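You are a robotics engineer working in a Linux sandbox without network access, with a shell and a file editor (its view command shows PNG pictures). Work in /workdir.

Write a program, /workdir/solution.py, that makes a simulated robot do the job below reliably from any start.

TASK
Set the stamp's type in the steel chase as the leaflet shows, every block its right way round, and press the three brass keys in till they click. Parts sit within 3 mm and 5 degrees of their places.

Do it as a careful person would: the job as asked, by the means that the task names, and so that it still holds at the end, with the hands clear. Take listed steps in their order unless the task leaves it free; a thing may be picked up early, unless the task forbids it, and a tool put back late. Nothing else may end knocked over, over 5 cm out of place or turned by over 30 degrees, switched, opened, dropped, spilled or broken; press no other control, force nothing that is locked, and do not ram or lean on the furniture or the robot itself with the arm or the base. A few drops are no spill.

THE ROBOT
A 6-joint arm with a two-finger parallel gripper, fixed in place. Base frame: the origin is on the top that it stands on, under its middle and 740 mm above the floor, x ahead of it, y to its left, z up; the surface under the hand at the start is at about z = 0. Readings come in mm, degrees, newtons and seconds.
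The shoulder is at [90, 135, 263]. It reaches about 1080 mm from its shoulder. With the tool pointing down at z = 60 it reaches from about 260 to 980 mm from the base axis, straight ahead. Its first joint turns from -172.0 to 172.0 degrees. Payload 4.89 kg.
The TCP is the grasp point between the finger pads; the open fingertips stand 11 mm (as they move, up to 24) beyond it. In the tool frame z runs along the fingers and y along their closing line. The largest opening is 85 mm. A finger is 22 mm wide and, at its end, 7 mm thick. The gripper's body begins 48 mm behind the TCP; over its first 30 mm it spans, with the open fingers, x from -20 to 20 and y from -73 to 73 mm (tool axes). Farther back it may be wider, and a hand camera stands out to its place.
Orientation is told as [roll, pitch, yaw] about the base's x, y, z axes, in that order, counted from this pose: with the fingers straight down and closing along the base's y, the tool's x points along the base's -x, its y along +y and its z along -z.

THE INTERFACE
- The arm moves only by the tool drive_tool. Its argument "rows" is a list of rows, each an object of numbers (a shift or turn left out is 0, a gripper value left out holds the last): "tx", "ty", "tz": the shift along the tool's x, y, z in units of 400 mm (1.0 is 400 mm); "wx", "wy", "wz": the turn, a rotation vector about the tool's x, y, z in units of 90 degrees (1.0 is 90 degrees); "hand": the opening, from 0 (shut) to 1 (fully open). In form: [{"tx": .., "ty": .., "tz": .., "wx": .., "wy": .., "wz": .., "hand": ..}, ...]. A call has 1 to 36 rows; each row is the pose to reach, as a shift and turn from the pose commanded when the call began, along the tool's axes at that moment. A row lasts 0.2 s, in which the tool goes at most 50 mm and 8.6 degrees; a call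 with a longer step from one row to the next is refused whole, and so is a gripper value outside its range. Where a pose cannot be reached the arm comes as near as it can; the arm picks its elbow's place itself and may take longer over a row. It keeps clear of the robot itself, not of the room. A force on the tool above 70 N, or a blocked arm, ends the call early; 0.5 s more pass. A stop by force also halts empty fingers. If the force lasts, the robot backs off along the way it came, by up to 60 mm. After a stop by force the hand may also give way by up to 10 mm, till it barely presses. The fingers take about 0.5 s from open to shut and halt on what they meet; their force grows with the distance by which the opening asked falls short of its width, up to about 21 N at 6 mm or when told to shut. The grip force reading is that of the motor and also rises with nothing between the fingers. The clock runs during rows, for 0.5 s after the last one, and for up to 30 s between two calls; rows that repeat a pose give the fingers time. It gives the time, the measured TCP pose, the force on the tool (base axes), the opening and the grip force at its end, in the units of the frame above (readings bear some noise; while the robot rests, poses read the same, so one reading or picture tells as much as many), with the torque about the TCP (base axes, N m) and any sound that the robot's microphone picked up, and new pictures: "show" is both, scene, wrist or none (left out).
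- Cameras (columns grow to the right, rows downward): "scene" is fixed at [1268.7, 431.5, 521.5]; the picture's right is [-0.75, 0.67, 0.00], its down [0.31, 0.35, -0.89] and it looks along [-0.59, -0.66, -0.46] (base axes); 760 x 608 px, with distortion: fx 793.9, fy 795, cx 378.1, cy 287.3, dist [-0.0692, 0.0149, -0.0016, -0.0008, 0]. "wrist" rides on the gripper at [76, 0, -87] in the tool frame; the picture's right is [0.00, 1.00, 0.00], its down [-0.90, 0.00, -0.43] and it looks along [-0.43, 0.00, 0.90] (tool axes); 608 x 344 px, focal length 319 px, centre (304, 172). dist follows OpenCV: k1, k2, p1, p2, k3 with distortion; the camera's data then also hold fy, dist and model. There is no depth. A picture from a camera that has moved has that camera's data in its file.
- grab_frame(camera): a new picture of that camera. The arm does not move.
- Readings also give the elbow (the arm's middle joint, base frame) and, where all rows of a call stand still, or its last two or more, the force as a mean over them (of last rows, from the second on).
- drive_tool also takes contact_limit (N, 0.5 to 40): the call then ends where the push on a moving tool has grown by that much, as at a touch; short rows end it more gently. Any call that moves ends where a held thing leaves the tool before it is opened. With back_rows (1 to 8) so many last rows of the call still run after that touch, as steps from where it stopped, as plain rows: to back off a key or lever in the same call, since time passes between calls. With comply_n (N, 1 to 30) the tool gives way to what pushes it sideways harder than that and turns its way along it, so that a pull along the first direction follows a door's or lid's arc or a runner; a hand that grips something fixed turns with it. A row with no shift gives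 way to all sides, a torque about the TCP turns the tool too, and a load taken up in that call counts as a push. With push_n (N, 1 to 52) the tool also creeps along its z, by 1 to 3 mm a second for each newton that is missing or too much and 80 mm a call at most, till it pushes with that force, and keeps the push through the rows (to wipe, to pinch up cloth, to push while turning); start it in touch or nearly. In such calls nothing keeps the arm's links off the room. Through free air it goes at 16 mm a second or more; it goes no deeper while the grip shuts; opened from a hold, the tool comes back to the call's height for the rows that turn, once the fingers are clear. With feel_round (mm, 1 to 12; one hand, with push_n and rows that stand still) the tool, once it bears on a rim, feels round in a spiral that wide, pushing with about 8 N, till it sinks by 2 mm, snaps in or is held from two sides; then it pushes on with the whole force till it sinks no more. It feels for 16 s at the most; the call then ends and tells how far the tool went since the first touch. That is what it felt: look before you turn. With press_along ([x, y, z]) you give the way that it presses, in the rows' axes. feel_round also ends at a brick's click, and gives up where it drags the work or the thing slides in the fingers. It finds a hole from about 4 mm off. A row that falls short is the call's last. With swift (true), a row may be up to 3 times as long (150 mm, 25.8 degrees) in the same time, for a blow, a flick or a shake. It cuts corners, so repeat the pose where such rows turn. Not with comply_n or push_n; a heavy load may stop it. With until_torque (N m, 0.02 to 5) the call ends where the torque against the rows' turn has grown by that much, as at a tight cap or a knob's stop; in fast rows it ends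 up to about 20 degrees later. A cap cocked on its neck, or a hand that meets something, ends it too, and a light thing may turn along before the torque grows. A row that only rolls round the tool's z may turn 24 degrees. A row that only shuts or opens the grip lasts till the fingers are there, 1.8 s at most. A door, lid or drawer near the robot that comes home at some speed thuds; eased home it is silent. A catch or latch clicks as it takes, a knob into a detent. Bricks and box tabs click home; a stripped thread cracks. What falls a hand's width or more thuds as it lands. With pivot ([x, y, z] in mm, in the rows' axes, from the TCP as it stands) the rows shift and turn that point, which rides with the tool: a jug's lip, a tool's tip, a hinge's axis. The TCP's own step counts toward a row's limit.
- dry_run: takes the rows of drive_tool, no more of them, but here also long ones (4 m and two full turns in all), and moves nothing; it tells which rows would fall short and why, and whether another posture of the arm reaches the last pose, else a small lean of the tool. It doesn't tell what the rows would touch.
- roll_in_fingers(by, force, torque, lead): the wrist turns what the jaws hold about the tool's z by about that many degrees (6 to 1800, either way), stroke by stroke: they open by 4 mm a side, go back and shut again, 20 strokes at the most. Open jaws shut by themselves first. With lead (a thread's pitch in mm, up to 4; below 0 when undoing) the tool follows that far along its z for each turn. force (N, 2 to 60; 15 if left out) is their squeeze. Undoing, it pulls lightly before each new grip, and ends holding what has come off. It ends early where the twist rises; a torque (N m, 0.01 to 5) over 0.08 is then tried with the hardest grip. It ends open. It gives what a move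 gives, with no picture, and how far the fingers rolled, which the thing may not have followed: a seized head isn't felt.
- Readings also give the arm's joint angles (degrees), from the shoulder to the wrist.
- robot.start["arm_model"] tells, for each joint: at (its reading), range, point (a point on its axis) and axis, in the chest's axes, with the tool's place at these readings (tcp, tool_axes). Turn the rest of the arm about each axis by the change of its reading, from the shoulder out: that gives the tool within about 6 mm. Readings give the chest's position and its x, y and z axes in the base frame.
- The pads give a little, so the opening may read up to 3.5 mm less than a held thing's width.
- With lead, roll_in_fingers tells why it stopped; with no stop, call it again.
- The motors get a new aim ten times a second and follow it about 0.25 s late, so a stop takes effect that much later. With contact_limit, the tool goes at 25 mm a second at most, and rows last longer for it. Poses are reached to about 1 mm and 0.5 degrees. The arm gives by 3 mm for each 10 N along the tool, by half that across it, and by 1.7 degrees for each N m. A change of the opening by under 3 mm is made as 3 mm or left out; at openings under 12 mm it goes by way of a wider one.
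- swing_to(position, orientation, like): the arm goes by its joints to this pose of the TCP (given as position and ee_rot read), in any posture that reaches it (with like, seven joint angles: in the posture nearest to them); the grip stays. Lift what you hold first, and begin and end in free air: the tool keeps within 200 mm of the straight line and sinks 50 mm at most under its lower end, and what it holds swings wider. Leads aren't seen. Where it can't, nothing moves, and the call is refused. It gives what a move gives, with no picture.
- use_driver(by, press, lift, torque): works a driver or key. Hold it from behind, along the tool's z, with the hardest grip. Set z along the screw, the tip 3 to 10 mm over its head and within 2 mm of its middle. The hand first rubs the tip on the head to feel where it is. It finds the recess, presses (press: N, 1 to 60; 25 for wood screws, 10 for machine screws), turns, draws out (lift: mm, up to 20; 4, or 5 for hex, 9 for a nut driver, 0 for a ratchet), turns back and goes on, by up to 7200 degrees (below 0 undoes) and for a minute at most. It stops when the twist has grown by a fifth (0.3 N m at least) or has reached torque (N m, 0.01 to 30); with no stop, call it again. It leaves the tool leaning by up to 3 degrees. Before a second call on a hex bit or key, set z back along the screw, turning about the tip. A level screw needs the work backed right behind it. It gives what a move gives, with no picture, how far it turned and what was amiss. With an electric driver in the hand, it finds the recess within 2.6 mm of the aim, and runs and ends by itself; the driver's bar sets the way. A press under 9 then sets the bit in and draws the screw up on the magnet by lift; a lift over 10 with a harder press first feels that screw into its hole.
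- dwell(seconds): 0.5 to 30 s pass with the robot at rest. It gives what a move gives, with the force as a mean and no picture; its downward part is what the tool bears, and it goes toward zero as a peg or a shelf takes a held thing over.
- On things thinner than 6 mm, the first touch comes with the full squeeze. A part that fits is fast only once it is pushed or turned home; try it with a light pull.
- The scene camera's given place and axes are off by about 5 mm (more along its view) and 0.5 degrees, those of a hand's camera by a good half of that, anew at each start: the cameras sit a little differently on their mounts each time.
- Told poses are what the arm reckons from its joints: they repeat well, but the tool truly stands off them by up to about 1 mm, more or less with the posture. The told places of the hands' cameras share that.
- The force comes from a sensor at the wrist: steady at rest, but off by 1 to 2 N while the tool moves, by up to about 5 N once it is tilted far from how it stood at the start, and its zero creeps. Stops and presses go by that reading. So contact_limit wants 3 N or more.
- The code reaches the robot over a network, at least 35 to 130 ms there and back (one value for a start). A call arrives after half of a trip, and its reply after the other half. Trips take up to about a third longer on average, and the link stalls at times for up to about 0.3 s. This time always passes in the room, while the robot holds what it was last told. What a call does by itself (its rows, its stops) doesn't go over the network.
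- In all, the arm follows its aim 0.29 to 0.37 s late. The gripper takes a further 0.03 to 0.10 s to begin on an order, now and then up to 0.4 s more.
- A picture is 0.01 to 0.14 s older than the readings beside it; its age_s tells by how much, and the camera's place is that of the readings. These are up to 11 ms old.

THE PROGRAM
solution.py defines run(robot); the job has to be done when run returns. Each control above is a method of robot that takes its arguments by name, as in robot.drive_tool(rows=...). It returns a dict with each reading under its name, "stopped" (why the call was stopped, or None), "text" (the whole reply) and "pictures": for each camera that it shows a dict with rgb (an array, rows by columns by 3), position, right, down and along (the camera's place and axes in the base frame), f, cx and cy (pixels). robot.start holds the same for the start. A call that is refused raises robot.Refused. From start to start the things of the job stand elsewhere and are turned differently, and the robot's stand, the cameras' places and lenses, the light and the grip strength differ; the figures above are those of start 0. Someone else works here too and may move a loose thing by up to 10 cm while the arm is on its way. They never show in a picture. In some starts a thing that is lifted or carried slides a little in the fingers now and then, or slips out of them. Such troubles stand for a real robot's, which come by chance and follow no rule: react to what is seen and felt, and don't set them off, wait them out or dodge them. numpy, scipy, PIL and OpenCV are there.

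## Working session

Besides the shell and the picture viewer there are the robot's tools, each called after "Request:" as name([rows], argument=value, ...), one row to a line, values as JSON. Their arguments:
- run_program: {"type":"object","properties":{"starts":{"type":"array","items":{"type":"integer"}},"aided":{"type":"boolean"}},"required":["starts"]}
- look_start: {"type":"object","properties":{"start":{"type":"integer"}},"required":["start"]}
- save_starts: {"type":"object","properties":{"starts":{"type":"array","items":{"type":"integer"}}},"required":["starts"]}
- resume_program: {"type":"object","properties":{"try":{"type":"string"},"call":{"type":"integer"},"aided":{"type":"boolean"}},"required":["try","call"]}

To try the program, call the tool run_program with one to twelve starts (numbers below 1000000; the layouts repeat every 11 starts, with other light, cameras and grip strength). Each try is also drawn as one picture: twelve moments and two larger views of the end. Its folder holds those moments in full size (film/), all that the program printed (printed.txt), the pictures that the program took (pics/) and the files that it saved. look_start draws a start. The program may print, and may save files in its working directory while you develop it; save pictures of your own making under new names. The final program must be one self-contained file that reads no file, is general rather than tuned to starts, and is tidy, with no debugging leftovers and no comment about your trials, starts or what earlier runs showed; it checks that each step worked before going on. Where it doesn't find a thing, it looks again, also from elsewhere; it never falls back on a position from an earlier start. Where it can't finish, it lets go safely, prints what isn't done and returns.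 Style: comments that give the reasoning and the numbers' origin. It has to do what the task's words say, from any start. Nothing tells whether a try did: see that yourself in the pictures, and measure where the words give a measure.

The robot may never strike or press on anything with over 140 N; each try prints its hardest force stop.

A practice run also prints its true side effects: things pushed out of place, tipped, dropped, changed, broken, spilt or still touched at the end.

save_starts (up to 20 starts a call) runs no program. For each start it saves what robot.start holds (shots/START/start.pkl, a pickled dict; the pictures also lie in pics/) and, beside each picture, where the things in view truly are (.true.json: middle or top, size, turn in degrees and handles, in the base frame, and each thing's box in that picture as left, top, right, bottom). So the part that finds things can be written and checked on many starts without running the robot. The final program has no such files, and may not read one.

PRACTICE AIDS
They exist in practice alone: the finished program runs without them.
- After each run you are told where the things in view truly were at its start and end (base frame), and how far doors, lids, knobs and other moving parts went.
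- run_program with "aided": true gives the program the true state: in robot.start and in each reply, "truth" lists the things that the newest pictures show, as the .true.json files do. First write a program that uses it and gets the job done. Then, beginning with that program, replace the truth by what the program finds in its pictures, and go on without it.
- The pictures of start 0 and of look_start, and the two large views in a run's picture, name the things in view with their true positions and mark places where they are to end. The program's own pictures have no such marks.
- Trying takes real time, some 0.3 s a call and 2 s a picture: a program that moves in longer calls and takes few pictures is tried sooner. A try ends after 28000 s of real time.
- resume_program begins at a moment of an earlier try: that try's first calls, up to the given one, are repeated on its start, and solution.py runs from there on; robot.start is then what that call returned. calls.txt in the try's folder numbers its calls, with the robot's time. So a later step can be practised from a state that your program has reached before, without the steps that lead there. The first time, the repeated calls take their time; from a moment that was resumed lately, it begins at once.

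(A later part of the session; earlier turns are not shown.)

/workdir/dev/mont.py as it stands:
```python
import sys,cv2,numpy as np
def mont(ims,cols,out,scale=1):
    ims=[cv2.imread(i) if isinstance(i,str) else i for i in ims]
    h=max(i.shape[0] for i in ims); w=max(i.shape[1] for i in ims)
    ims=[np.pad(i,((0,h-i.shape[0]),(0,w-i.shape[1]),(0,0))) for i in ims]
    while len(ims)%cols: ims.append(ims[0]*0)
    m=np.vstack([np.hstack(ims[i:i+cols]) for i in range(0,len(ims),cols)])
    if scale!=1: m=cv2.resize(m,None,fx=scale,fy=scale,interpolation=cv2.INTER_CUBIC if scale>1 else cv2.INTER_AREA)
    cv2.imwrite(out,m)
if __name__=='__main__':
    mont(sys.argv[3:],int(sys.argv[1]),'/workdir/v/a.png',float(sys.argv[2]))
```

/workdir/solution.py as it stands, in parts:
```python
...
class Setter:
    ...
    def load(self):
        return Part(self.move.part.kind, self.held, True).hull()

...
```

```bash
cd /workdir && cat src/30_view.py src/40_chase.py
```

```text
# ---------------------------------------------------------------- pictures
# The hand camera in the tool frame, as stated: x right, y down, z along the view.
CAMERA = frame((76, 0, -87), np.array([[0, 1, 0], [-0.9028, 0, -0.43], [-0.43, 0, 0.9028]]).T)


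class Mount:
    """How the hand camera truly sits, against the place that is told for it."""

    def __init__(self):
        self.error = np.eye(4)


class View:
    """One picture with its camera.  `mount` and `gap` are given for the hand camera."""

    def __init__(self, picture, mount=None, gap=None):
        self.data, self.mount, self.gap = picture, mount or Mount(), gap
        self.rgb = np.ascontiguousarray(picture["rgb"])
        axes = np.stack([picture["right"], picture["down"], picture["along"]], 1)
        self.told = frame(picture["position"], Rotation.from_matrix(axes).as_matrix())
        self.open = np.ones(self.rgb.shape[:2], np.uint8)
        if gap is not None:
            self.mask_fingers()

    @property
    def pose(self):
        return self.told @ self.mount.error

    @property
    def eye(self):
        return self.pose[:3, 3]

    @property
    def tool(self):
        return self.told @ inverse(CAMERA)

    def mask_fingers(self):
        """Blank the pads and their links, 3 mm oversize for the mount's error."""
        inner, tip = self.gap / 2 - 2, fingertip(self.gap)
        for side in (-1, 1):
            for spans in (((-14, 14), (inner, inner + 17), (tip - 40, tip + 3)),
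                          ((-22, 22), (inner - 6, inner + 38), (tip - 65, tip - 33))):
                outline = self.project(carry(self.tool, grid(*spans) * (1, side, 1)))
                cv2.fillConvexPoly(self.open, cv2.convexHull(outline.astype(np.int32)), 0)

    def project(self, points, pose=None):
        """Pixels of base-frame points; those behind the camera land far outside."""
        pose, c = self.pose if pose is None else pose, self.data
        local = (np.asarray(points, float) - pose[:3, 3]) @ pose[:3, :3]
        depth = np.maximum(local[..., 2], 1e-3)
        x, y = np.clip(local[..., 0] / depth, -2, 2), np.clip(local[..., 1] / depth, -2, 2)
        if c.get("dist") is not None:
            k1, k2, p1, p2, k3 = c["dist"]
            r = x * x + y * y
            gain = 1 + r * (k1 + r * (k2 + r * k3))
            x, y = (x * gain + 2 * p1 * x * y + p2 * (r + 2 * x * x),
                    y * gain + 2 * p2 * x * y + p1 * (r + 2 * y * y))
        return np.stack([x * c["f"] + c["cx"] - 0.5, y * c.get("fy", c["f"]) + c["cy"] - 0.5], -1)

    def shows(self, pixels):
        """Which pixels lie in the picture and clear of the fingers."""
        return sample(self.open, pixels, cv2.INTER_NEAREST, cv2.BORDER_CONSTANT) > 0

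    def outlines(self, boxes):
        """Mask of the pixels that the boxes cover."""
        mask = np.zeros_like(self.open)
        for box in boxes:
            cv2.fillConvexPoly(mask, cv2.convexHull(np.round(self.project(box.corners())).astype(np.int32)), 255)
        return mask

    def colours(self, points):
        """Colours at base-frame points, and whether they are in sight."""
        pixels = self.project(points)
        return sample(self.rgb, pixels).astype(np.float32), self.shows(pixels)

    def contrast(self):
        """Brightness and two colour differences, each relative to the brightness around.
        Steps in them mark edges alike in shade and in glare."""
        rgb = self.rgb.astype(np.float32)
        r, g, b = np.moveaxis(rgb, -1, 0)
        around = cv2.GaussianBlur(rgb.mean(-1), (0, 0), 14) + 12
        return np.stack([(r + g + b) / 3, 0.8 * (r - b), 0.8 * (2 * g - r - b)], -1) / around[..., None]


def sample(image, pixels, interpolation=cv2.INTER_LINEAR, border=cv2.BORDER_REPLICATE):
    """The image at pixels of any shape (..., 2).  remap wants sides under 32767."""
    flat = pixels.reshape(-1, 2).astype(np.float32)
    block = np.resize(flat, (len(flat) // 1024 + 1, 1024, 2))
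    found = cv2.remap(image, block, None, interpolation, borderMode=border)
    return found.reshape((-1,) + image.shape[2:])[:len(flat)].reshape(pixels.shape[:-1] + image.shape[2:])


def warmth(rgb):
    """log(red / blue): about 0 on steel, paper and walls, 0.45 on wood, over 1 on brass."""
    return np.log((rgb[..., 0] + 8) / (rgb[..., 2] + 8))


def yellowness(rgb):
    """Green against red and blue: the table lies 0.1 below the pale wood, brass 0.3 above."""
    return np.log(rgb[..., 1] + 8) - 0.5 * np.log((rgb[..., 0] + 8) * (rgb[..., 2] + 8))


def redness(rgb):
    return np.log((rgb[..., 0] + 8) / (rgb[..., 1] + 8))


def ramp(value, low, high):
    return np.clip((value - low) / (high - low), 0, 1)


def blur(image, sigma):
    return cv2.GaussianBlur(np.asarray(image, np.float32), (0, 0), sigma)


class Sheet:
    """A raster on the xy plane of a pose, to look at that plane from straight above."""

    def __init__(self, pose, half_x, half_y, cell):
        self.pose, self.cell = pose, cell
        self.half = np.array([round(half_x / cell), round(half_y / cell)])
        x, y = np.meshgrid(*[np.arange(-n, n + 1) * cell for n in self.half])
        self.local = np.stack([x, y, 0 * x], -1)
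        self.points = carry(pose, self.local)

    def pixels(self, points):
        return carry(inverse(self.pose), points)[..., :2] / self.cell + self.half

    def stencil(self, polygons, yaw, reach):
        """Averaging kernel for polygons turned by yaw; `reach` is its half size."""
        half = int(reach / self.cell)
        kernel = np.zeros((2 * half + 1, 2 * half + 1), np.uint8)
        for polygon in polygons:
            corners = np.asarray(polygon) @ turn(EZ, yaw)[:2, :2].T / self.cell + half
            cv2.fillPoly(kernel, [np.round(corners * 16).astype(np.int32)], 255, cv2.LINE_AA, 4)
        return kernel.astype(np.float32) / kernel.sum()

    def average(self, image, polygons, yaw, reach):
        return cv2.filter2D(np.asarray(image, np.float32), -1, self.stencil(polygons, yaw, reach),
                            borderType=cv2.BORDER_CONSTANT)

    def best_pose(self, score_at, yaws):
        """The best score over all cells and yaws, and the pose that has it."""
        best = (-np.inf, None)
        for yaw in yaws:
            _, score, _, (column, row) = cv2.minMaxLoc(np.asarray(score_at(yaw), np.float32))
            if score > best[0]:
                best = (score, self.pose @ flat_frame(*self.local[row, column], yaw))
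        return best


def rectangle(x0, x1, y0, y1):
    return np.array([[x0, y0], [x1, y0], [x1, y1], [x0, y1]], float)


# ---------------------------------------------------------------- fitting edges
EDGE_STEP = 0.5     # px between the samples across an edge
FAINT_EDGE = 0.02   # contrast per px at which an edge counts half: twice the wood's grain


def find_edges(contrast, start, end, reach, darker):
    """Look across each stretch start-end (pixels) for the nearest clear step.
    Gives the stretches' normals, the steps' offsets along them, and their strengths.
    Where `darker` is not 0, only a step that darkens that way along the normal counts."""
    along = end - start
    normal = unit(along[:, ::-1] * (1, -1))
    count = int(np.ceil(reach / EDGE_STEP)) + 4
    offsets = np.arange(-count, count + 1) * EDGE_STEP
    spots = start[:, None] + along[:, None] * np.linspace(0.05, 0.95, 7)[:, None]
    profile = sample(contrast, spots[:, :, None] + normal[:, None, None] * offsets[:, None]).mean(1)
    slope = ndimage.gaussian_filter1d(profile, 1.2, axis=1, order=1, mode="nearest") / EDGE_STEP
    strength = np.linalg.norm(slope, axis=-1) * (slope[..., 0] * darker[:, None] <= 0)
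    before, here, after = strength[:, :-2], strength[:, 1:-1], strength[:, 2:]
    near = np.exp(-0.5 * (offsets[1:-1] / (0.7 * reach)) ** 2) * (np.abs(offsets[1:-1]) <= reach + EDGE_STEP)
    merit = (here > before) & (here >= after)
    merit = merit * near * here / (here + 2 * FAINT_EDGE)
    rows, best = np.arange(len(start)), merit.argmax(1)
    before, here, after = before[rows, best], here[rows, best], after[rows, best]
    vertex = 0.5 * (before - after) / np.minimum(before - 2 * here + after, -1e-6)
    return normal, offsets[1:-1][best] + np.clip(vertex, -1, 1) * EDGE_STEP, here * (merit[rows, best] > 0)


def fit_edges(views, edges, place, guess, spread, reaches):
    """Least squares of a model's edges against the pictures.

    edges(x, view) gives the stretches in sight (n, 2, 3) with their weights and polarity;
    place(x, view, points) takes such points to pixels; `spread` is how far each
    parameter may stray from `guess`.  The search narrows through `reaches` (px).
    Gives the parameters and the share of the edges that the pictures bear out."""
    guess = np.asarray(guess, float)
    x, spread, support = guess.copy(), np.asarray(spread, float), 0.0
    for reach in reaches:
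        slopes, misses, weights, total = [], [], [], 1e-9
        for view in views:
            ends, weight, darker = edges(x, view)
            pixels = place(x, view, ends)
            keep = view.shows(pixels).all(1) & (weight > 0)
            if not keep.any():
                continue
            pixels, weight, middles = pixels[keep], weight[keep], ends[keep].mean(1)
            normal, offset, strength = find_edges(view.contrast, pixels[:, 0], pixels[:, 1], reach, darker[keep])
            here = place(x, view, middles)
            slopes.append(np.stack([dot(place(x + 0.01 * e, view, middles) - here, normal) / 0.01
                                    for e in np.eye(len(x))], 1))
            misses.append(offset)
            weights.append(weight * strength ** 2 / (strength ** 2 + FAINT_EDGE ** 2))
            total += weight.sum()
        if not slopes:
            return x, 0.0
        slopes, misses, weights = map(np.concatenate, (slopes, misses, weights))
        step = np.zeros_like(x)
        for scale in (reach, reach / 2, reach / 3, reach / 3):
            # Cauchy weights shed stray edges; a good one is taken to be right to 0.4 px.
            robust = weights / (1 + ((misses - slopes @ step) / scale) ** 2) / 0.4 ** 2
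            step = np.linalg.solve(slopes.T @ (slopes * robust[:, None]) + np.diag(spread ** -2),
                                   slopes.T @ (robust * misses) + (guess - x) / spread ** 2)
        x += step
        support = np.sum(weights * np.exp(-0.5 * ((misses - slopes @ step) / 0.7) ** 2)) / total
    return x, support


def split(start, end, pieces, trim):
    """Stretches (n, 2, 3) along an edge, short of its ends by the share `trim`."""
    cuts = np.linspace(trim, 1 - trim, pieces + 1)[:, None]
    points = np.asarray(start) * (1 - cuts) + np.asarray(end) * cuts
    return np.stack([points[:-1], points[1:]], 1)


# ---------------------------------------------------------------- the chase
def chase_hints(view):
    """Places that may be the chase, best first: a grey patch of its size with wood all round.
    The ring lies well out, as a low camera smears the chase's side over the table."""
    sheet = Sheet(frame((200, 0, CHASE[2] / 2)), 950, 1100, 6.0)
    rgb, seen = view.colours(sheet.points)
    warm = warmth(rgb)
    wood = np.percentile(warm[seen], 85) if seen.any() else 0.0
    grey = ramp(blur(warm, 0.7), wood - 0.2, wood - 0.38) * seen
    white = ramp(rgb.mean(-1) / np.median(rgb.mean(-1)[seen & (warm > wood - 0.15)]), 1.2, 1.7)
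    inside = sheet.average(grey * (1 - 0.6 * white), [rectangle(-50, 50, -50, 50)], 0, 80)
    ring = [sheet.average(np.where(seen, grey, 0.4), [rectangle(115, 150, -55, 55)], yaw, 170)
            for yaw in range(0, 360, 45)]
    ring = np.sort(ring, axis=0)
    score = (inside - 0.5 * ring[-2] - ring.mean(0)) * (np.linalg.norm(sheet.points, axis=-1) < 1050)
    peaks = (score == ndimage.maximum_filter(score, 25)) & (score > 0.1)
    return list(sheet.points[peaks][np.argsort(-score[peaks])][:3])


def spot_chase(view, near):
    """The chase's rough pose from one picture: grey inside its outline, red at its marks."""
    sheet = Sheet(frame((near[0], near[1], CHASE[2])), 260, 260, 2.0)
    rgb, seen = view.colours(sheet.points)
    if seen.mean() < 0.05:
        return None
    wood = np.percentile(warmth(rgb)[seen], 80)
    grey = np.where(seen, ramp(warmth(rgb), wood - 0.18, wood - 0.33), 0.4)
    red = ramp(redness(rgb), 0.4, 0.7) * seen
    x, y = CHASE[:2] / 2
    ring = [rectangle(-x, x, y + 6, y + 16), rectangle(-x, x, -y - 16, -y - 6),
            rectangle(x + 6, x + 16, -y, y), rectangle(-x - 16, -x - 6, -y, y)]

    def score(yaw):
        return (sheet.average(grey, [rectangle(-x, x, -y, y)], yaw, 110) - sheet.average(grey, ring, yaw, 110)
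                + sheet.average(red, [MARK + (0, row) for row in SLOT_Y], yaw, 110))

    _, pose = sheet.best_pose(score, range(0, 360, 6))
    best, pose = sheet.best_pose(score, yaw_of(pose) + np.arange(-4, 5))
    return pose @ frame((0, 0, -CHASE[2])) if best > 0.6 else None


def chase_edges():
    """Stretches on the chase's top: outline, slot rims and marks.  A rim also has the
    normal of the wall under it."""
    outlines = [(rectangle(*np.outer(CHASE[:2], (-0.5, 0.5)).ravel()), 0.06, False)]
    outlines += [(rectangle(*SLOT_X, row - SLOT_WIDTH / 2, row + SLOT_WIDTH / 2), 0.04, True) for row in SLOT_Y]
    outlines += [(MARK + (0, row), 0.2, False) for row in SLOT_Y]
    ends, walls = [], []
    for outline, trim, rim in outlines:
        corners = np.c_[outline, np.full(len(outline), CHASE[2])]
        for a, b in zip(corners, np.roll(corners, -1, 0)):
            ends.append(split(a, b, max(1, int(np.linalg.norm(b - a) / 11)), trim))
            walls += [np.cross(EZ, unit(b - a)) * rim] * len(ends[-1])
    return np.concatenate(ends), np.array(walls)


CHASE_EDGES, CHASE_WALLS = chase_edges()


def hidden_by(boxes, eye, points):
    """Which points lie behind one of the boxes (grown by 1 mm), seen from the eye."""
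    hidden = np.zeros(points.shape[:-1], bool)
    for box in boxes:
        back = inverse(box.pose)
        start, way = carry(back, points), carry(back, eye) - carry(back, points) + 1e-9
        a, b = (-box.size / 2 - 1 - start) / way, (box.size / 2 + 1 - start) / way
        hidden |= np.maximum(np.minimum(a, b).max(-1), 0) < np.minimum(np.maximum(a, b).min(-1), 1)
    return hidden


def fit_chase(views, pose, reaches, cover=(), calibrate=False):
    """Refine the chase's pose, leaving out what the boxes in `cover` hide.  With
    `calibrate`, the camera's mount is solved for too.  Gives pose, mount error, support."""
    error = views[0].mount.error

    def chase_at(x):
        return pose @ flat_frame(*x[:4])

    def error_at(x):
        return error @ nudge(x[4:]) if calibrate else error

    def edges(x, view):
        middles = CHASE_EDGES.mean(1)
        sight = unit(carry(inverse(chase_at(x)), view.eye) - middles)
        rim = CHASE_WALLS.any(1)
        # Top and floor shine alike, so a rim shows only by the dark wall under it.
        weight = np.where(rim, ramp(dot(sight, CHASE_WALLS), 0.1, 0.25), 1.0)
        weight *= ~hidden_by(cover, view.eye, carry(chase_at(x), CHASE_EDGES)).any(1)
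        return CHASE_EDGES, weight, rim * 1.0

    def place(x, view, points):
        return view.project(carry(chase_at(x), points), view.told @ error_at(x))

    spread = [20, 20, 2, 10] + ([4, 4, 7, 0.6, 0.6, 0.6] if calibrate else [])
    x, support = fit_edges(views, edges, place, np.zeros(len(spread)), spread, reaches)
    return chase_at(x), error_at(x), support
```

```bash
cd /workdir && cat src/50_parts.py src/55_faces.py
```

```text
# ---------------------------------------------------------------- a part's shape
def cube_edges():
    """The 12 edges of a unit cube (12, 2, 3), and the normals of the two faces at each."""
    ends, faces = [], []
    for axis, a, b in itertools.product(range(3), (-1, 1), (-1, 1)):
        along, u, v = np.roll(np.eye(3), -axis, 0)
        ends.append([(a * u + b * v - along) / 2, (a * u + b * v + along) / 2])
        faces.append([a * u, b * v])
    return np.array(ends), np.array(faces)


CUBE_EDGES, CUBE_FACES = cube_edges()
CUBE_TURNS = np.round(Rotation.create_group("O").as_matrix())       # the 24 ways to hold a cube


def facing(poses, sizes, eye):
    """Cosine under which the eye sees each edge's two faces: (..., 12, 2)."""
    local = ((eye - poses[..., :3, 3])[..., None, :] @ poses[..., :3, :3])[..., 0, :]
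    height = local @ CUBE_FACES.reshape(-1, 3).T - sizes @ np.abs(CUBE_FACES).reshape(-1, 3).T / 2
    return (height / np.linalg.norm(local, axis=-1, keepdims=True)).reshape(height.shape[:-1] + (12, 2))


class EdgeMap:
    """How much a picture looks like an edge, by pixel and direction, round a place."""
    WAYS = 12

    def __init__(self, view, middle):
        self.view = view
        self.scale = view.data["f"] / np.linalg.norm(view.eye - middle)     # px per mm
        half = int(60 * self.scale)
        self.origin = np.round(view.project(middle)) - half
        pixels = self.origin + np.stack(np.meshgrid(*[np.arange(2 * half + 1.0)] * 2), -1)
        patch = sample(view.contrast, pixels)
        self.seen = cv2.erode(view.shows(pixels).astype(np.uint8), np.ones((3, 3)))
        gx, gy = [ndimage.gaussian_filter(patch, (1, 1, 0), order=order) for order in ((0, 1, 0), (1, 0, 0))]
        self.maps = []
        for angle in np.arange(self.WAYS) * np.pi / self.WAYS:
            c, s = np.cos(angle), np.sin(angle)
            across = np.linalg.norm(gy * c - gx * s, axis=-1) - 1.5 * np.linalg.norm(gx * c + gy * s, axis=-1)
            across = np.maximum(across, 0)
            self.maps.append((across ** 2 / (across ** 2 + FAINT_EDGE ** 2)).astype(np.float32))

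    def soften(self, mm):
        """Let an edge count from about that far off; what is out of sight counts nothing."""
        sigma = max(mm * self.scale, 0.5)
        self.table = np.stack([np.minimum(blur(m, sigma) * np.hypot(1, sigma / 1.5), 1) - 0.25 for m in self.maps])
        self.table *= self.seen
        self.table[:, [0, -1]] = self.table[:, :, [0, -1]] = 0

    def score(self, poses, sizes):
        corners = self.view.project(carry(poses, CORNERS * sizes[:, None])) - self.origin
        ends = corners.astype(np.float32)[:, CUBE_ENDS]
        along = ends[:, :, 1] - ends[:, :, 0]
        way = np.round(np.arctan2(along[..., 1], along[..., 0]) * self.WAYS / np.pi).astype(int) % self.WAYS
        total, side = 0, self.table.shape[1]
        for share in (0.14, 0.38, 0.62, 0.86):
            spot = np.clip(ends[:, :, 0] + share * along + 0.5, 0, side - 1).astype(int)
            total = total + self.table[way, spot[..., 1], spot[..., 0]]
        seen = facing(poses, sizes, self.view.eye)
        # A face seen edge-on has two edges in one place: they count once.
        weight = ramp(seen.max(-1), 0, 0.15) * np.linalg.norm(along, axis=-1) / (20 * self.scale)
        return dot(total, weight) / 4


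CUBE_ENDS = np.abs(CUBE_EDGES[:, :, None] - CORNERS).sum(-1).argmin(-1)     # as indices into CORNERS


def distinct(poses, scores, count, apart):
    """Indices of the best cuboids that differ from each other by about `apart` mm."""
    order, kept = np.argsort(-scores)[:400 * count], []
    while len(order) and len(kept) < count:
        kept.append(order[0])
        step = inverse(poses[order[0]]) @ poses[order]
        skew = np.arccos(np.clip(np.abs(step[:, :3, :3]).max(-1).min(-1), 0, 1))
        order = order[np.linalg.norm(step[:, :3, 3], axis=1) + 12 * skew > apart]
    return np.array(kept)


def search_cuboid(views, near, floors, cover):
    """Cuboids of a part's size whose edges the pictures show near a place, best first.
    All flat and leaning poses on a grid are tried; the best are then bred, with
    ever smaller changes of pose and size, against ever sharper edges.  `cover` is the
    chase and then the known parts, whose places are left out."""
    maps = [EdgeMap(view, near) for view in views]
    steps = np.arange(-18, 19, 2.0)
    spots = grid(near[0] + steps, near[1] + steps, [0], [0])
    flat = turn(EZ, np.arange(0, 90, 7.5))
    leaning = (turn(EZ, np.arange(0, 180, 10))[:, None] @ turn(EX, np.arange(18, 90, 18))).reshape(-1, 3, 3)
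    found = []
    rng = np.random.default_rng(0)
    for axes, heights, count in ((flat, (8.5, 11.5), 14), (leaning, (13.5,), 8)):
        places = np.concatenate([spots + (0, 0, floor + height, height) for floor in floors for height in heights])
        for box in cover[1:]:
            places = places[box.distance(places[:, :3]) > 3]
        if not len(places):
            continue
        poses = frame(places[:, None, :3], axes).reshape(-1, 4, 4)
        sizes = np.full((len(poses), 3), 21.5)
        if axes is flat:
            sizes[:, 2] = 2 * np.repeat(places[:, 3], len(axes))
        for edge_map in maps:
            edge_map.soften(1.6)
        scores = sum(m.score(poses, sizes) for m in maps)
        best = distinct(poses, scores, count, 4.0)
        poses, sizes = poses[best], sizes[best]
        for soft in (1.3, 1.0, 0.8, 0.6, 0.45, 0.35):
            for edge_map in maps:
                edge_map.soften(soft)
            change = rng.normal(size=(len(poses), 120, 9)) * soft * (rng.random((len(poses), 120, 9)) < 0.4)
            change[:, 0] = 0
            # Each face moves by itself, since each has its own edges to find.
            new_sizes = np.clip(sizes[:, None] + 1.2 * (change[..., :3] + change[..., 3:6]), 15, 26)
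            spin = change[..., 6:] * (3.5 * EZ if axes is flat else 4.0)
            new_poses = poses[:, None] @ frame(0.6 * (change[..., :3] - change[..., 3:6]),
                                               turn(spin.reshape(-1, 3)).reshape(len(poses), -1, 3, 3))
            scores = sum(m.score(new_poses.reshape(-1, 4, 4), new_sizes.reshape(-1, 3)) for m in maps)
            scores = scores.reshape(len(poses), -1)
            rows, best = np.arange(len(poses)), scores.argmax(1)
            poses, sizes, scores = new_poses[rows, best], new_sizes[rows, best], scores[rows, best]
        found += [(scores[i], Box(poses[i], sizes[i])) for i in distinct(poses, scores, 3, 1.5)]
    return sorted(found, key=lambda pair: -pair[0])


def fit_cuboid(views, box, spread, reaches, cover, axes=np.eye(3)):
    """Refine a cuboid.  `spread` bounds its shift and turn, along `axes`, and its size.
    Gives the new Box and the share of its edges that the pictures bear out."""
    stretches = np.concatenate([split(a, b, 3, 0.1) for a, b in CUBE_EDGES])
    # Where the part's foot is known, its edges count little: they are chamfered.
    trust = np.where(isinstance(box, Part) & (stretches[..., 2] == -0.5).all(1), 0.15, 1.0)
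    pivot = frame(box.middle, axes)
    rest = inverse(pivot) @ box.pose

    def box_at(x):
        return Box(pivot @ nudge(x) @ rest, box.size + x[6:])

    def edges(x, view):
        now = box_at(x)
        seen = facing(now.pose, now.size, view.eye)
        # Beside a face seen nearly edge-on, the two edges blur into one.
        weight = np.repeat(ramp(seen.max(-1), 0.03, 0.12) * (0.3 + 0.7 * ramp(np.abs(seen).min(-1), 0.03, 0.15)), 3)
        weight *= ~hidden_by(cover, view.eye, carry(now.pose, stretches.mean(1) * now.size))
        return stretches, weight * trust, np.zeros(len(weight))

    def place(x, view, points):
        now = box_at(x)
        return view.project(carry(now.pose, points * now.size))

    x, support = fit_edges(views, edges, place, np.zeros(9), spread, reaches)
    return box_at(x), support


# ---------------------------------------------------------------- a part's face
def with_mirror(half, axis=0):
    """A whole outline from one half of it."""
    half = np.array(half, float)
    return np.concatenate([half, half[::-1] * ((-1, 1), (1, -1))[axis]])


# Outlines (and holes) of the glyphs as they look from above in the chase, that is,
# mirrored.  They are traced from close pictures, in mm from the middle of the face.
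GLYPHS = {
    "H": [with_mirror([(4.4, 1.7), (4.4, 9.2), (8.3, 9.2), (8.3, -9.2), (4.4, -9.2), (4.4, -1.7)])],
    "A": [with_mirror([(2.1, 9.2), (8.4, -9.2), (4.3, -9.2), (3.2, -6.1)]), with_mirror([(0, 2), (1.9, -3)])],
    "N": [np.array([(-7.8, -9.2), (-7.8, 9.2), (-3.9, 9.2), (-3.9, -2.2), (3.7, 9.2),
                    (7.8, 9.2), (7.8, -9.2), (3.9, -9.2), (3.9, 2.2), (-3.7, -9.2)])],
    "D": [with_mirror([(7.3, 9.2), (0.5, 9.2), (-3.5, 7.8), (-6.3, 4.3), (-7.2, 0)], 1),
          with_mirror([(3.4, 5.8), (0.3, 5.6), (-2.4, 3.2), (-3.4, 0)], 1)],
    "M": [with_mirror([(0, 1.2), (5.8, 9.2), (10.3, 9.2), (10.3, -9.2), (6.5, -9.2), (6.5, 3), (0, -6.2)])],
    "E": [with_mirror([(5.6, 9.2), (-5.6, 9.2), (-5.6, 5.8), (1.9, 5.8), (1.9, 1.7), (-4.7, 1.7)], 1)],
    "star": [with_mirror([(0, 9.5), (2.3, 3.1), (9, 2.9), (3.7, -1.3), (5.6, -7.7), (0, -3.9)])],
    "moon": [with_mirror([(7, 0), (6.3, 3.3), (4, 6.3), (0.5, 8.1), (-3, 8.1), (-6.2, 6.6),
                          (-2.7, 5.8), (0.3, 3.5), (1.6, 0)], 1)],
    "heart": [with_mirror([(0, 4.8), (1.6, 6.7), (4.2, 7.4), (7.2, 6), (8.2, 3), (7, -0.2), (3, -3.8), (0, -7.4)])],
    "tree": [with_mirror([(0, 9.2), (5.3, 0.8), (3, 0.8), (7.8, -6.2), (1.7, -6.2), (1.7, -9.2)])],
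}
# A glyph's colour against its wood, as the logarithm of the ratio in red, green and blue.
INK = {"star": (0.05, -0.45, -0.8), "moon": (-1.0, -0.5, 0.15), "heart": (-0.1, -0.9, -0.7),
       "tree": (-0.85, -0.15, -0.35)}
LETTER_INK = (-1.1, -1.0, -0.7)
ALIKE_TURNED = ("H", "N", "key")    # the same after half a turn
FACE_CELL = 0.25


def glyph_mask(outlines):
    mask = np.zeros((161, 161), np.uint8)
    cv2.fillPoly(mask, [np.round((o / FACE_CELL + 80) * 16).astype(np.int32) for o in outlines], 1, shift=4)
    return blur(mask, 0.4 / FACE_CELL)


GLYPH_MASKS = {kind: glyph_mask(outlines) for kind, outlines in GLYPHS.items()}


def size_of(kind):
    return np.array([WIDTH[kind], LENGTH, KEY_BODY if kind == "key" else BODY])


class Part(Box):
    """A block or key: the Box of its body, with z out of its face.  While `sure` is
    false, the face has not been read, and kind and axes are only the likeliest ones."""

    def __init__(self, kind, pose, sure):
        super().__init__(pose, size_of(kind))
        self.kind, self.sure = kind, sure

    def hull(self):
        raised = KEY_RIBS if self.kind == "key" else RELIEF
        return Box(self.pose @ frame((0, 0, raised / 2)), self.size + raised * EZ)

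    @property
    def upright(self):
        return self.pose[2, 2] > np.cos(np.radians(6))


def face_points(view, box, half, cover):
    """Log colours on a raster over the box's +z face; the eye in that face's frame;
    which points are in sight; and how much the picture is worth, by the face's size in it."""
    face = box.pose @ frame((0, 0, box.size[2] / 2))
    sheet = Sheet(face, *half, 0.4)
    rgb, seen = view.colours(sheet.points)
    seen &= ~hidden_by(cover, view.eye, sheet.points)
    eye = carry(inverse(face), view.eye)
    worth = ramp(unit(eye)[2], 0.12, 0.8) * seen.mean() ** 2 * min(1.5, 160 / np.linalg.norm(eye))
    return np.log(rgb + 8), sheet.local[..., :2], eye, seen, worth


def glyph_matches(view, box, cover):
    """For each glyph, the share of the pattern on the box's +z face that it explains."""
    colours, points, eye, seen, worth = face_points(view, box, box.size[:2] / 2 - 1.2, cover)
    if worth < 0.02:
        return np.zeros(len(GLYPHS)), 0.0
    colours, points = colours[seen], points[seen]
    # Shading across the face is taken out, as a plane, from picture and model alike.
    plane = np.linalg.qr(np.c_[points, np.ones(len(points))])[0]
    colours = colours - plane @ (plane.T @ colours)
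    # The raised glyph hides the wood behind it: follow the line of sight through its height.
    sight = np.stack([points + (eye[:2] - points) * height / eye[2] for height in np.linspace(0.3, RELIEF, 3)])
    matches = []
    for kind, mask in GLYPH_MASKS.items():
        model = sample(mask, sight / FACE_CELL + 80).max(0)
        model = np.outer(model - plane @ (plane.T @ model), INK.get(kind, LETTER_INK))
        gain = np.clip(np.sum(model * colours) / (np.sum(model ** 2) + 1e-6), 0.25, 1.5)
        explained = np.sum(colours ** 2) - np.sum((colours - gain * model) ** 2)
        matches.append(max(explained, 0) / (np.sum(colours ** 2) + colours.size * 0.03 ** 2))
    return np.array(matches), worth


def rib_match(view, box, cover):
    """The share of the pattern on the box's +z face that repeats at the ribs' pitch.
    Ribs show as dark or bright lines or as rows of glints, so both the brightness
    and its unrest are tried."""
    colours, points, _, seen, worth = face_points(view, box, (4.8, 9.0), cover)
    if worth < 0.02 or not seen.all():
        return np.zeros(1), 0.0
    light = colours[..., :2].mean(-1)
    light -= ndimage.gaussian_filter1d(light, 2.2 / 0.4, axis=0)
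    wave = np.exp(2j * np.pi * points[:, 0, 1] / RIB_PITCH)
    shares = []
    for pattern in (light, np.abs(light - np.median(light, axis=0))):
        profile = pattern.mean(1) - pattern.mean()
        power = sum(2 * abs(np.mean(profile * wave ** n)) ** 2 for n in (1, 2))
        shares.append(power / (profile.var() + 0.004 ** 2))
    return np.array([max(shares)]), worth


def is_brass(views, box):
    """By this measure wood stays under 0.25 in any light, and brass over 0.45."""
    inside = carry(box.pose, grid(*[np.linspace(-6, 6, 5)] * 3))
    rgb = np.concatenate([colours[seen] for colours, seen in (view.colours(inside) for view in views)])
    return len(rgb) > 0 and np.median(yellowness(rgb) + 0.3 * warmth(rgb)) > 0.35


def read_part(views, box, cover):
    """The Part that a cuboid is: every kind is tried on every face, each way round,
    for its pattern and its size.  A face that no picture shows is given a middling
    match, so that it wins if all the others are blank.  Also gives the winner's score."""
    kinds, match = (["key"], rib_match) if is_brass(views, box) else (list(GLYPHS), glyph_matches)
    ranking = []
    for way in CUBE_TURNS:
        turned = Box(box.pose @ frame(axes=way), np.abs(way.T) @ box.size)
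        matches, worths = map(np.array, zip(*[match(view, turned, cover) for view in views]))
        likeness = (worths @ matches + 0.1 * 0.3) / (worths.sum() + 0.1)
        # Sizes are measured to about 0.6 mm across and 1.2 mm in height.
        error = 0.6 + 0.6 * np.abs(turned.pose[2, :3])
        for kind, like in zip(kinds, likeness):
            misfit = np.sum(np.minimum(((turned.size - size_of(kind)) / error) ** 2, 25))
            ranking.append((like - 0.025 * misfit, like, kind, turned.pose))
    ranking.sort(key=lambda entry: -entry[0])
    score, like, kind, pose = ranking[0]
    twin = pose @ frame(axes=turn(EZ, 180 * (kind in ALIKE_TURNED)))
    rival = next(entry[0] for entry in ranking[1:] if entry[2] != kind or not np.allclose(entry[3], twin))
    return Part(kind, pose, like > 0.45 and score - rival > 0.1), score


def rest_on(box, floors):
    """A cuboid that lies flat, set level and drawn down to the floor under it:
    its lower edges are lost in shade or chamfer.  None if it leans."""
    up = np.argmax(np.abs(box.pose[2, :3]))
    axis = box.pose[:3, up] * np.sign(box.pose[2, up])
    top, bottom = box.middle[2] + box.size[up] / 2, box.middle[2] - box.size[up] / 2
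    floor = min(floors, key=lambda level: abs(bottom - 1 - level) + 10 * (top - level < 14.5))
    if angle_between(axis, EZ) > 7 or abs(bottom - 1 - floor) > 6:
        return None
    size = box.size.copy()
    size[up] = top - floor
    axes = turn(unit(np.cross(axis, EZ)), angle_between(axis, EZ)) @ box.pose[:3, :3]
    return Box(frame((*box.middle[:2], (top + floor) / 2), axes), size)


def refit(part, views, cover, shift, spin, reaches, axes=np.eye(3)):
    """The part, its size kept, fitted to the pictures; and the share of edges borne out."""
    spread = np.maximum([*shift, *spin, 0, 0, 0], 1e-3)
    box, support = fit_cuboid(views, part, spread, reaches, cover, axes)
    return Part(part.kind, box.pose, part.sure), support


def measure_part(views, near, floors, cover):
    """The Part near a place, or None if the pictures don't agree on one."""
    best, top = None, 0.0
    for _, box in search_cuboid(views, near, floors, cover)[:4]:
        box = fit_cuboid(views, box, [3, 3, 3, 6, 6, 6, 3, 3, 3], (3, 2, 1.5, 1.5), cover)[0]
        flat = rest_on(box, floors)
        part, merit = read_part(views, flat or box, cover)
        tilt = 0 if flat else 5
        part, support = refit(part, views, cover, (2, 2, 1), (tilt, tilt, 5), (2, 1.5, 1.5))
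        # Each picture has to bear it out, or it was moved between them.  Parts give 0.6 to 0.9.
        least = min(refit(part, [view], cover, (0.3,) * 3, (0.3,) * 3, (1.5,))[1]
                    for view in views if view.shows(view.project(part.middle)) or view is views[-1])
        clash = (any(other.distance(part.middle) < 4 for other in cover[1:])
                 or part.corners()[:, 2].min() < floors.min() - 1.5 * CHAMFER)
        if support > 0.55 and least > 0.4 and merit > 0 and not clash and support + 0.5 * merit > top:
            best, top = part, support + 0.5 * merit
            best.stats = (support, least, merit)  #DBG
    return best


def sits(view, seat, cover):
    """Whether the picture shows that Part at its pose, within 2.4 mm along the row and the right
    way round.  In a row the bodies' edges run into each other, so a block is told by its glyph."""
    if seat.kind == "key":
        found, support = refit(seat, [view], cover, (1.5, 0.5, 0.5), (0, 0, 1), (3, 2, 1.5))
        note("  sits", seat.kind, support, (inverse(seat.pose) @ found.pose)[:3, 3], truth_near(seat.hull().pose))  #DBG
        return support > 0.3 and np.linalg.norm(found.middle - seat.middle) < 2.4 and is_brass([view], found)
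    shifts = grid(np.linspace(-2.4, 1.6, 6), (-0.7, 0, 0.7), [0])
    matches = np.array([glyph_matches(view, Box(seat.pose @ frame(shift), seat.size), [])[0] for shift in shifts])
    note("  sits", seat.kind, matches.max(0)[list(GLYPHS).index(seat.kind)], np.sort(matches.max(0))[-2], shifts[matches.max(1).argmax()], truth_near(seat.hull().pose))  #DBG
    return list(GLYPHS)[matches.max(0).argmax()] == seat.kind and matches.max() > 0.45


def has_slid(view, part):
    """Whether a held part is off the pose in which it was taken.  Its face lies in the fingers'
    shadow, so only its edges tell; and they don't tell how far off it is along the line of sight.
    What passes here, up to about 2 mm and 5 degrees, is made up for by touch."""
    body = Box(part.pose @ frame((0, 0, CHAMFER / 2)), part.size - CHAMFER * EZ)
    spread = (0.4, 0.3, 0.4, 0.3, 1.0, 0.3, 1e-3, 1e-3, 1e-3)
    found, support = fit_cuboid([view], body, spread, (4, 3, 2, 1.5, 1.5), [], view.tool[:3, :3])
    slide = inverse(body.pose) @ found.pose
    note("  held", support, slide[:3, 3], turn_vector(slide[:3, :3]), truth_near(part.hull().pose))  #DBG
    return support < 0.55 or np.linalg.norm(slide[:3, 3]) > 2.5 or np.linalg.norm(turn_vector(slide[:3, :3])) > 5
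```

```bash
cd /workdir && cat runs/003_start1/solution.py | tail -40; python3 - <<'E'
import pickle
d=pickle.load(open('runs/003_start1/log.pkl','rb'))
print(type(d),len(d))
for e in d:
    print(type(e), e[0] if isinstance(e,(tuple,list)) else list(e.keys())[:20])
E
ls -la v
```

```text
            if show and m==n: k['show']=show
            s.last=s.r.drive_tool(rows=rows,**k)
            s.p=s.p+s.R@d*m/n; s.R=s.R@Rot.from_rotvec(w*m/n,degrees=True).as_matrix()
            if s.last['stopped']:
                print('stopped',s.last['stopped']); s.sync(); break
            if m==n: break
        if show: s.log.append({k:v for k,v in s.last.items()})
        return s.last
    def look(s,pt,yaw,dist,tilt=0,show='wrist',hand=None):
        """put the camera's axis through pt"""
        R=rz(yaw)@ry(tilt)@R0
        al=R@np.array([-.43,0,.9028])
        return s.go(np.array(pt)-al*dist-R@CAM_P,R,show=show,hold=2,hand=hand)
    def save(s):
        pickle.dump(s.log,open('log.pkl','wb'))
def run(robot):
    a=Arm(robot)
    print(robot.start.keys())
    import os,sys
    print(os.getcwd(), os.listdir('.'), os.cpu_count())
    def rep(n):
        p,R=a.meas(); print(n,np.round(a.p,1),p-a.p,Rot.from_matrix(a.R.T@R).as_rotvec(degrees=True).round(2),a.last['joint angles'],a.last['ft_force'],a.last['clock'])
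    a.look([722,-23,19],0,190); rep('chase'); print(a.last['text']); print(a.last.keys())
    a.look([722,-23,19],90,190); rep('chase')
    a.look([722,-23,19],-90,190); rep('chase')
    a.look([722,-23,19],-90,170,tilt=25); rep('chase')
    for yaw in (-150,-90,-30,30,90,150):
        a.look([545,86,8],yaw,160); rep('key')
    a.look([545,86,8],-48,150,tilt=-25); rep('key')
    a.look([545,86,8],-138,150,tilt=-25); rep('key')
    a.look([545,86,8],42,150,tilt=-25); rep('key')
    a.look([545,86,8],132,150,tilt=-25); rep('key')
    a.look([545,86,8],0,250)
    a.look([500,-120,25],-90,190); rep('orn')
    a.look([900,11,25],-90,180); rep('d')
    a.look([970,-70,25],0,180); rep('mn')
    a.look([800,-23,12],0,180); rep('h')
    a.look([700,-100,12],-90,400); rep('far')
    a.look([680,-330,100],-90,300,tilt=-15); rep('leaflet')
    a.save()
<class 'list'> 21
<class 'dict'> ['stopped', 'text', 'clock', 'position', 'ee_rot', 'ft_force', 'mean force', 'ft_torque', 'finger_gap', 'gripper_force', 'joint angles', 'elbow', "joints allow a turn about the tool's z of", 'chest position', 'chest axes', 'truth', 'pictures']
<class 'dict'> ['stopped', 'text', 'clock', 'position', 'ee_rot', 'ft_force', 'mean force', 'ft_torque', 'finger_gap', 'gripper_force', 'joint angles', 'elbow', "joints allow a turn about the tool's z of", 'chest position', 'chest axes', 'truth', 'pictures']
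<class 'dict'> ['stopped', 'text', 'clock', 'position', 'ee_rot', 'ft_force', 'mean force', 'ft_torque', 'finger_gap', 'gripper_force', 'joint angles', 'elbow', "joints allow a turn about the tool's z of", 'chest position', 'chest axes', 'truth', 'pictures']
<class 'dict'> ['stopped', 'text', 'clock', 'position', 'ee_rot', 'ft_force', 'mean force', 'ft_torque', 'finger_gap', 'gripper_force', 'joint angles', 'elbow', "joints allow a turn about the tool's z of", 'chest position', 'chest axes', 'truth', 'pictures']
<class 'dict'> ['stopped', 'text', 'clock', 'position', 'ee_rot', 'ft_force', 'mean force', 'ft_torque', 'finger_gap', 'gripper_force', 'joint angles', 'elbow', "joints allow a turn about the tool's z of", 'chest position', 'chest axes', 'truth', 'pictures']
<class 'dict'> ['stopped', 'text', 'clock', 'position', 'ee_rot', 'ft_force', 'mean force', 'ft_torque', 'finger_gap', 'gripper_force', 'joint angles', 'elbow', "joints allow a turn about the tool's z of", 'chest position', 'chest axes', 'truth', 'pictures']
<class 'dict'> ['stopped', 'text', 'clock', 'position', 'ee_rot', 'ft_force', 'mean force', 'ft_torque', 'finger_gap', 'gripper_force', 'joint angles', 'elbow', "joints allow a turn about the tool's z of", 'chest position', 'chest axes', 'truth', 'pictures']
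<class 'dict'> ['stopped', 'text', 'clock', 'position', 'ee_rot', 'ft_force', 'mean force', 'ft_torque', 'finger_gap', 'gripper_force', 'joint angles', 'elbow', "joints allow a turn about the tool's z of", 'chest position', 'chest axes', 'truth', 'pictures']
<class 'dict'> ['stopped', 'text', 'clock', 'position', 'ee_rot', 'ft_force', 'mean force', 'ft_torque', 'finger_gap', 'gripper_force', 'joint angles', 'elbow', "joints allow a turn about the tool's z of", 'chest position', 'chest axes', 'truth', 'pictures']
<class 'dict'> ['stopped', 'text', 'clock', 'position', 'ee_rot', 'ft_force', 'mean force', 'ft_torque', 'finger_gap', 'gripper_force', 'joint angles', 'elbow', "joints allow a turn about the tool's z of", 'chest position', 'chest axes', 'truth', 'pictures']
<class 'dict'> ['stopped', 'text', 'clock', 'position', 'ee_rot', 'ft_force', 'ft_torque', 'finger_gap', 'gripper_force', 'joint angles', 'elbow', 'out of reach, approached as far as the arm can', "joints allow a turn about the tool's z of", 'chest position', 'chest axes', 'truth', 'pictures']
<class 'dict'> ['stopped', 'text', 'clock', 'position', 'ee_rot', 'ft_force', 'mean force', 'ft_torque', 'finger_gap', 'gripper_force', 'joint angles', 'elbow', "joints allow a turn about the tool's z of", 'chest position', 'chest axes', 'truth', 'pictures']
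<class 'dict'> ['stopped', 'text', 'clock', 'position', 'ee_rot', 'ft_force', 'ft_torque', 'finger_gap', 'gripper_force', 'joint angles', 'elbow', 'out of reach, approached as far as the arm can', "joints allow a turn about the tool's z of", 'chest position', 'chest axes', 'truth', 'pictures']
<class 'dict'> ['stopped', 'text', 'clock', 'position', 'ee_rot', 'ft_force', 'ft_torque', 'finger_gap', 'gripper_force', 'joint angles', 'elbow', 'out of reach, approached as far as the arm can', "joints allow a turn about the tool's z of", 'chest position', 'chest axes', 'truth', 'pictures']
<class 'dict'> ['stopped', 'text', 'clock', 'position', 'ee_rot', 'ft_force', 'mean force', 'ft_torque', 'finger_gap', 'gripper_force', 'joint angles', 'elbow', "joints allow a turn about the tool's z of", 'chest position', 'chest axes', 'truth', 'pictures']
<class 'dict'> ['stopped', 'text', 'clock', 'position', 'ee_rot', 'ft_force', 'mean force', 'ft_torque', 'finger_gap', 'gripper_force', 'joint angles', 'elbow', "joints allow a turn about the tool's z of", 'chest position', 'chest axes', 'truth', 'pictures']
<class 'dict'> ['stopped', 'text', 'clock', 'position', 'ee_rot', 'ft_force', 'mean force', 'ft_torque', 'finger_gap', 'gripper_force', 'joint angles', 'elbow', "joints allow a turn about the tool's z of", 'chest position', 'chest axes', 'truth', 'pictures']
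<class 'dict'> ['stopped', 'text', 'clock', 'position', 'ee_rot', 'ft_force', 'mean force', 'ft_torque', 'finger_gap', 'gripper_force', 'joint angles', 'elbow', "joints allow a turn about the tool's z of", 'chest position', 'chest axes', 'truth', 'pictures']
<class 'dict'> ['stopped', 'text', 'clock', 'position', 'ee_rot', 'ft_force', 'mean force', 'ft_torque', 'finger_gap', 'gripper_force', 'joint angles', 'elbow', "joints allow a turn about the tool's z of", 'chest position', 'chest axes', 'truth', 'pictures']
<class 'dict'> ['stopped', 'text', 'clock', 'position', 'ee_rot', 'ft_force', 'mean force', 'ft_torque', 'finger_gap', 'gripper_force', 'joint angles', 'elbow', "joints allow a turn about the tool's z of", 'chest position', 'chest axes', 'truth', 'pictures']
<class 'dict'> ['stopped', 'text', 'clock', 'position', 'ee_rot', 'ft_force', 'mean force', 'ft_torque', 'finger_gap', 'gripper_force', 'joint angles', 'elbow', "joints allow a turn about the tool's z of", 'chest position', 'chest axes', 'truth', 'pictures']
total 10836
drwxr-xr-x  2 agent agent    4096 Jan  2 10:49 .
drwxr-xr-x 10 agent agent    4096 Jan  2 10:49 ..
-rw-r--r--  1 agent agent   77175 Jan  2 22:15 a.png
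-rw-r--r--  1 agent agent  652376 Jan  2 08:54 b.png
-rw-r--r--  1 agent agent 2599794 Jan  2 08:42 sc0.png
-rw-r--r--  1 agent agent 2501821 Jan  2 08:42 sc1.png
-rw-r--r--  1 agent agent 1834833 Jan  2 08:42 sc2.png
-rw-r--r--  1 agent agent 3414401 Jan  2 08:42 wr.png
```

```bash
cd /workdir && python3 - <<'E'
import pickle,cv2,sys
sys.path.insert(0,'dev')
from mont import mont
d=pickle.load(open('runs/003_start1/log.pkl','rb'))
mont([d[-1]['pictures']['wrist']['rgb'][...,::-1]],1,'v/a.png',2.6)
print(d[-1]['truth'])
E
```

```text
[{'name': 'letter h block', 'centre': [800.0, -23.0, 12.0], 'size': [21.0, 24.0, 23.0], 'yaw': -114.0, 'tilt': 90, 'foot_top_z': [0.0, 24.0]}, {'name': 'letter a block', 'centre': [1093.0, -71.0, 12.0], 'size': [22.0, 24.0, 23.0], 'yaw': 103.0, 'tilt': 0, 'foot_top_z': [0.0, 23.0]}, {'name': 'letter n block', 'centre': [941.0, -103.0, 21.0], 'size': [20.0, 24.0, 23.0], 'yaw': -174.0, 'tilt': 0, 'foot_top_z': [9.0, 32.0]}, {'name': 'letter d block', 'centre': [868.0, 11.0, 21.0], 'size': [19.0, 24.0, 23.0], 'yaw': 175.0, 'tilt': 0, 'foot_top_z': [9.0, 32.0]}, {'name': 'letter m block', 'centre': [996.0, -53.0, 21.0], 'size': [25.0, 24.0, 23.0], 'yaw': -88.0, 'tilt': 0, 'foot_top_z': [9.0, 32.0]}, {'name': 'letter a block', 'centre': [760.0, -158.0, 12.0], 'size': [22.0, 24.0, 23.0], 'yaw': 162.0, 'tilt': 0, 'foot_top_z': [0.0, 23.0]}, {'name': 'letter d block', 'centre': [932.0, 11.0, 21.0], 'size': [19.0, 24.0, 23.0], 'yaw': 6.0, 'tilt': 0, 'foot_top_z': [9.0, 32.0]}, {'name': 'letter e block', 'centre': [1076.0, -11.0, 12.0], 'size': [16.0, 24.0, 23.0], 'yaw': 31.0, 'tilt': 0, 'foot_top_z': [0.0, 23.0]}, {'name': 'star block', 'centre': [512.0, -53.0, 21.0], 'size': [23.0, 24.0, 23.0], 'yaw': 174.0, 'tilt': 0, 'foot_top_z': [9.0, 32.0]},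 {'name': 'moon block', 'centre': [684.0, -146.0, 12.0], 'size': [18.0, 24.0, 23.0], 'yaw': -151.0, 'tilt': 0, 'foot_top_z': [0.0, 23.0]}, {'name': 'heart block', 'centre': [474.0, -129.0, 21.0], 'size': [21.0, 24.0, 23.0], 'yaw': -179.0, 'tilt': 0, 'foot_top_z': [9.0, 32.0]}, {'name': 'tree block', 'centre': [532.0, -148.0, 21.0], 'size': [20.0, 24.0, 23.0], 'yaw': -107.0, 'tilt': 0, 'foot_top_z': [9.0, 32.0]}, {'name': 'brass key', 'centre': [624.0, 53.0, 8.0], 'size': [16.0, 24.0, 22.0], 'yaw': -123.0, 'tilt': 90, 'foot_top_z': [0.0, 16.0]}, {'name': 'brass key', 'centre': [545.0, 86.0, 8.0], 'size': [16.0, 24.0, 22.0], 'yaw': -138.0, 'tilt': 90, 'foot_top_z': [0.0, 16.0]}, {'name': 'brass key', 'centre': [429.0, 33.0, 17.0], 'size': [16.0, 24.0, 22.0], 'yaw': -83.0, 'tilt': 90, 'foot_top_z': [9.0, 25.0]}, {'name': 'steel chase', 'centre': [722.0, -23.0, 10.0], 'size': [126.0, 138.0, 19.0], 'yaw': 180.0, 'tilt': 0, 'foot_top_z': [0.0, 19.0]}]
```

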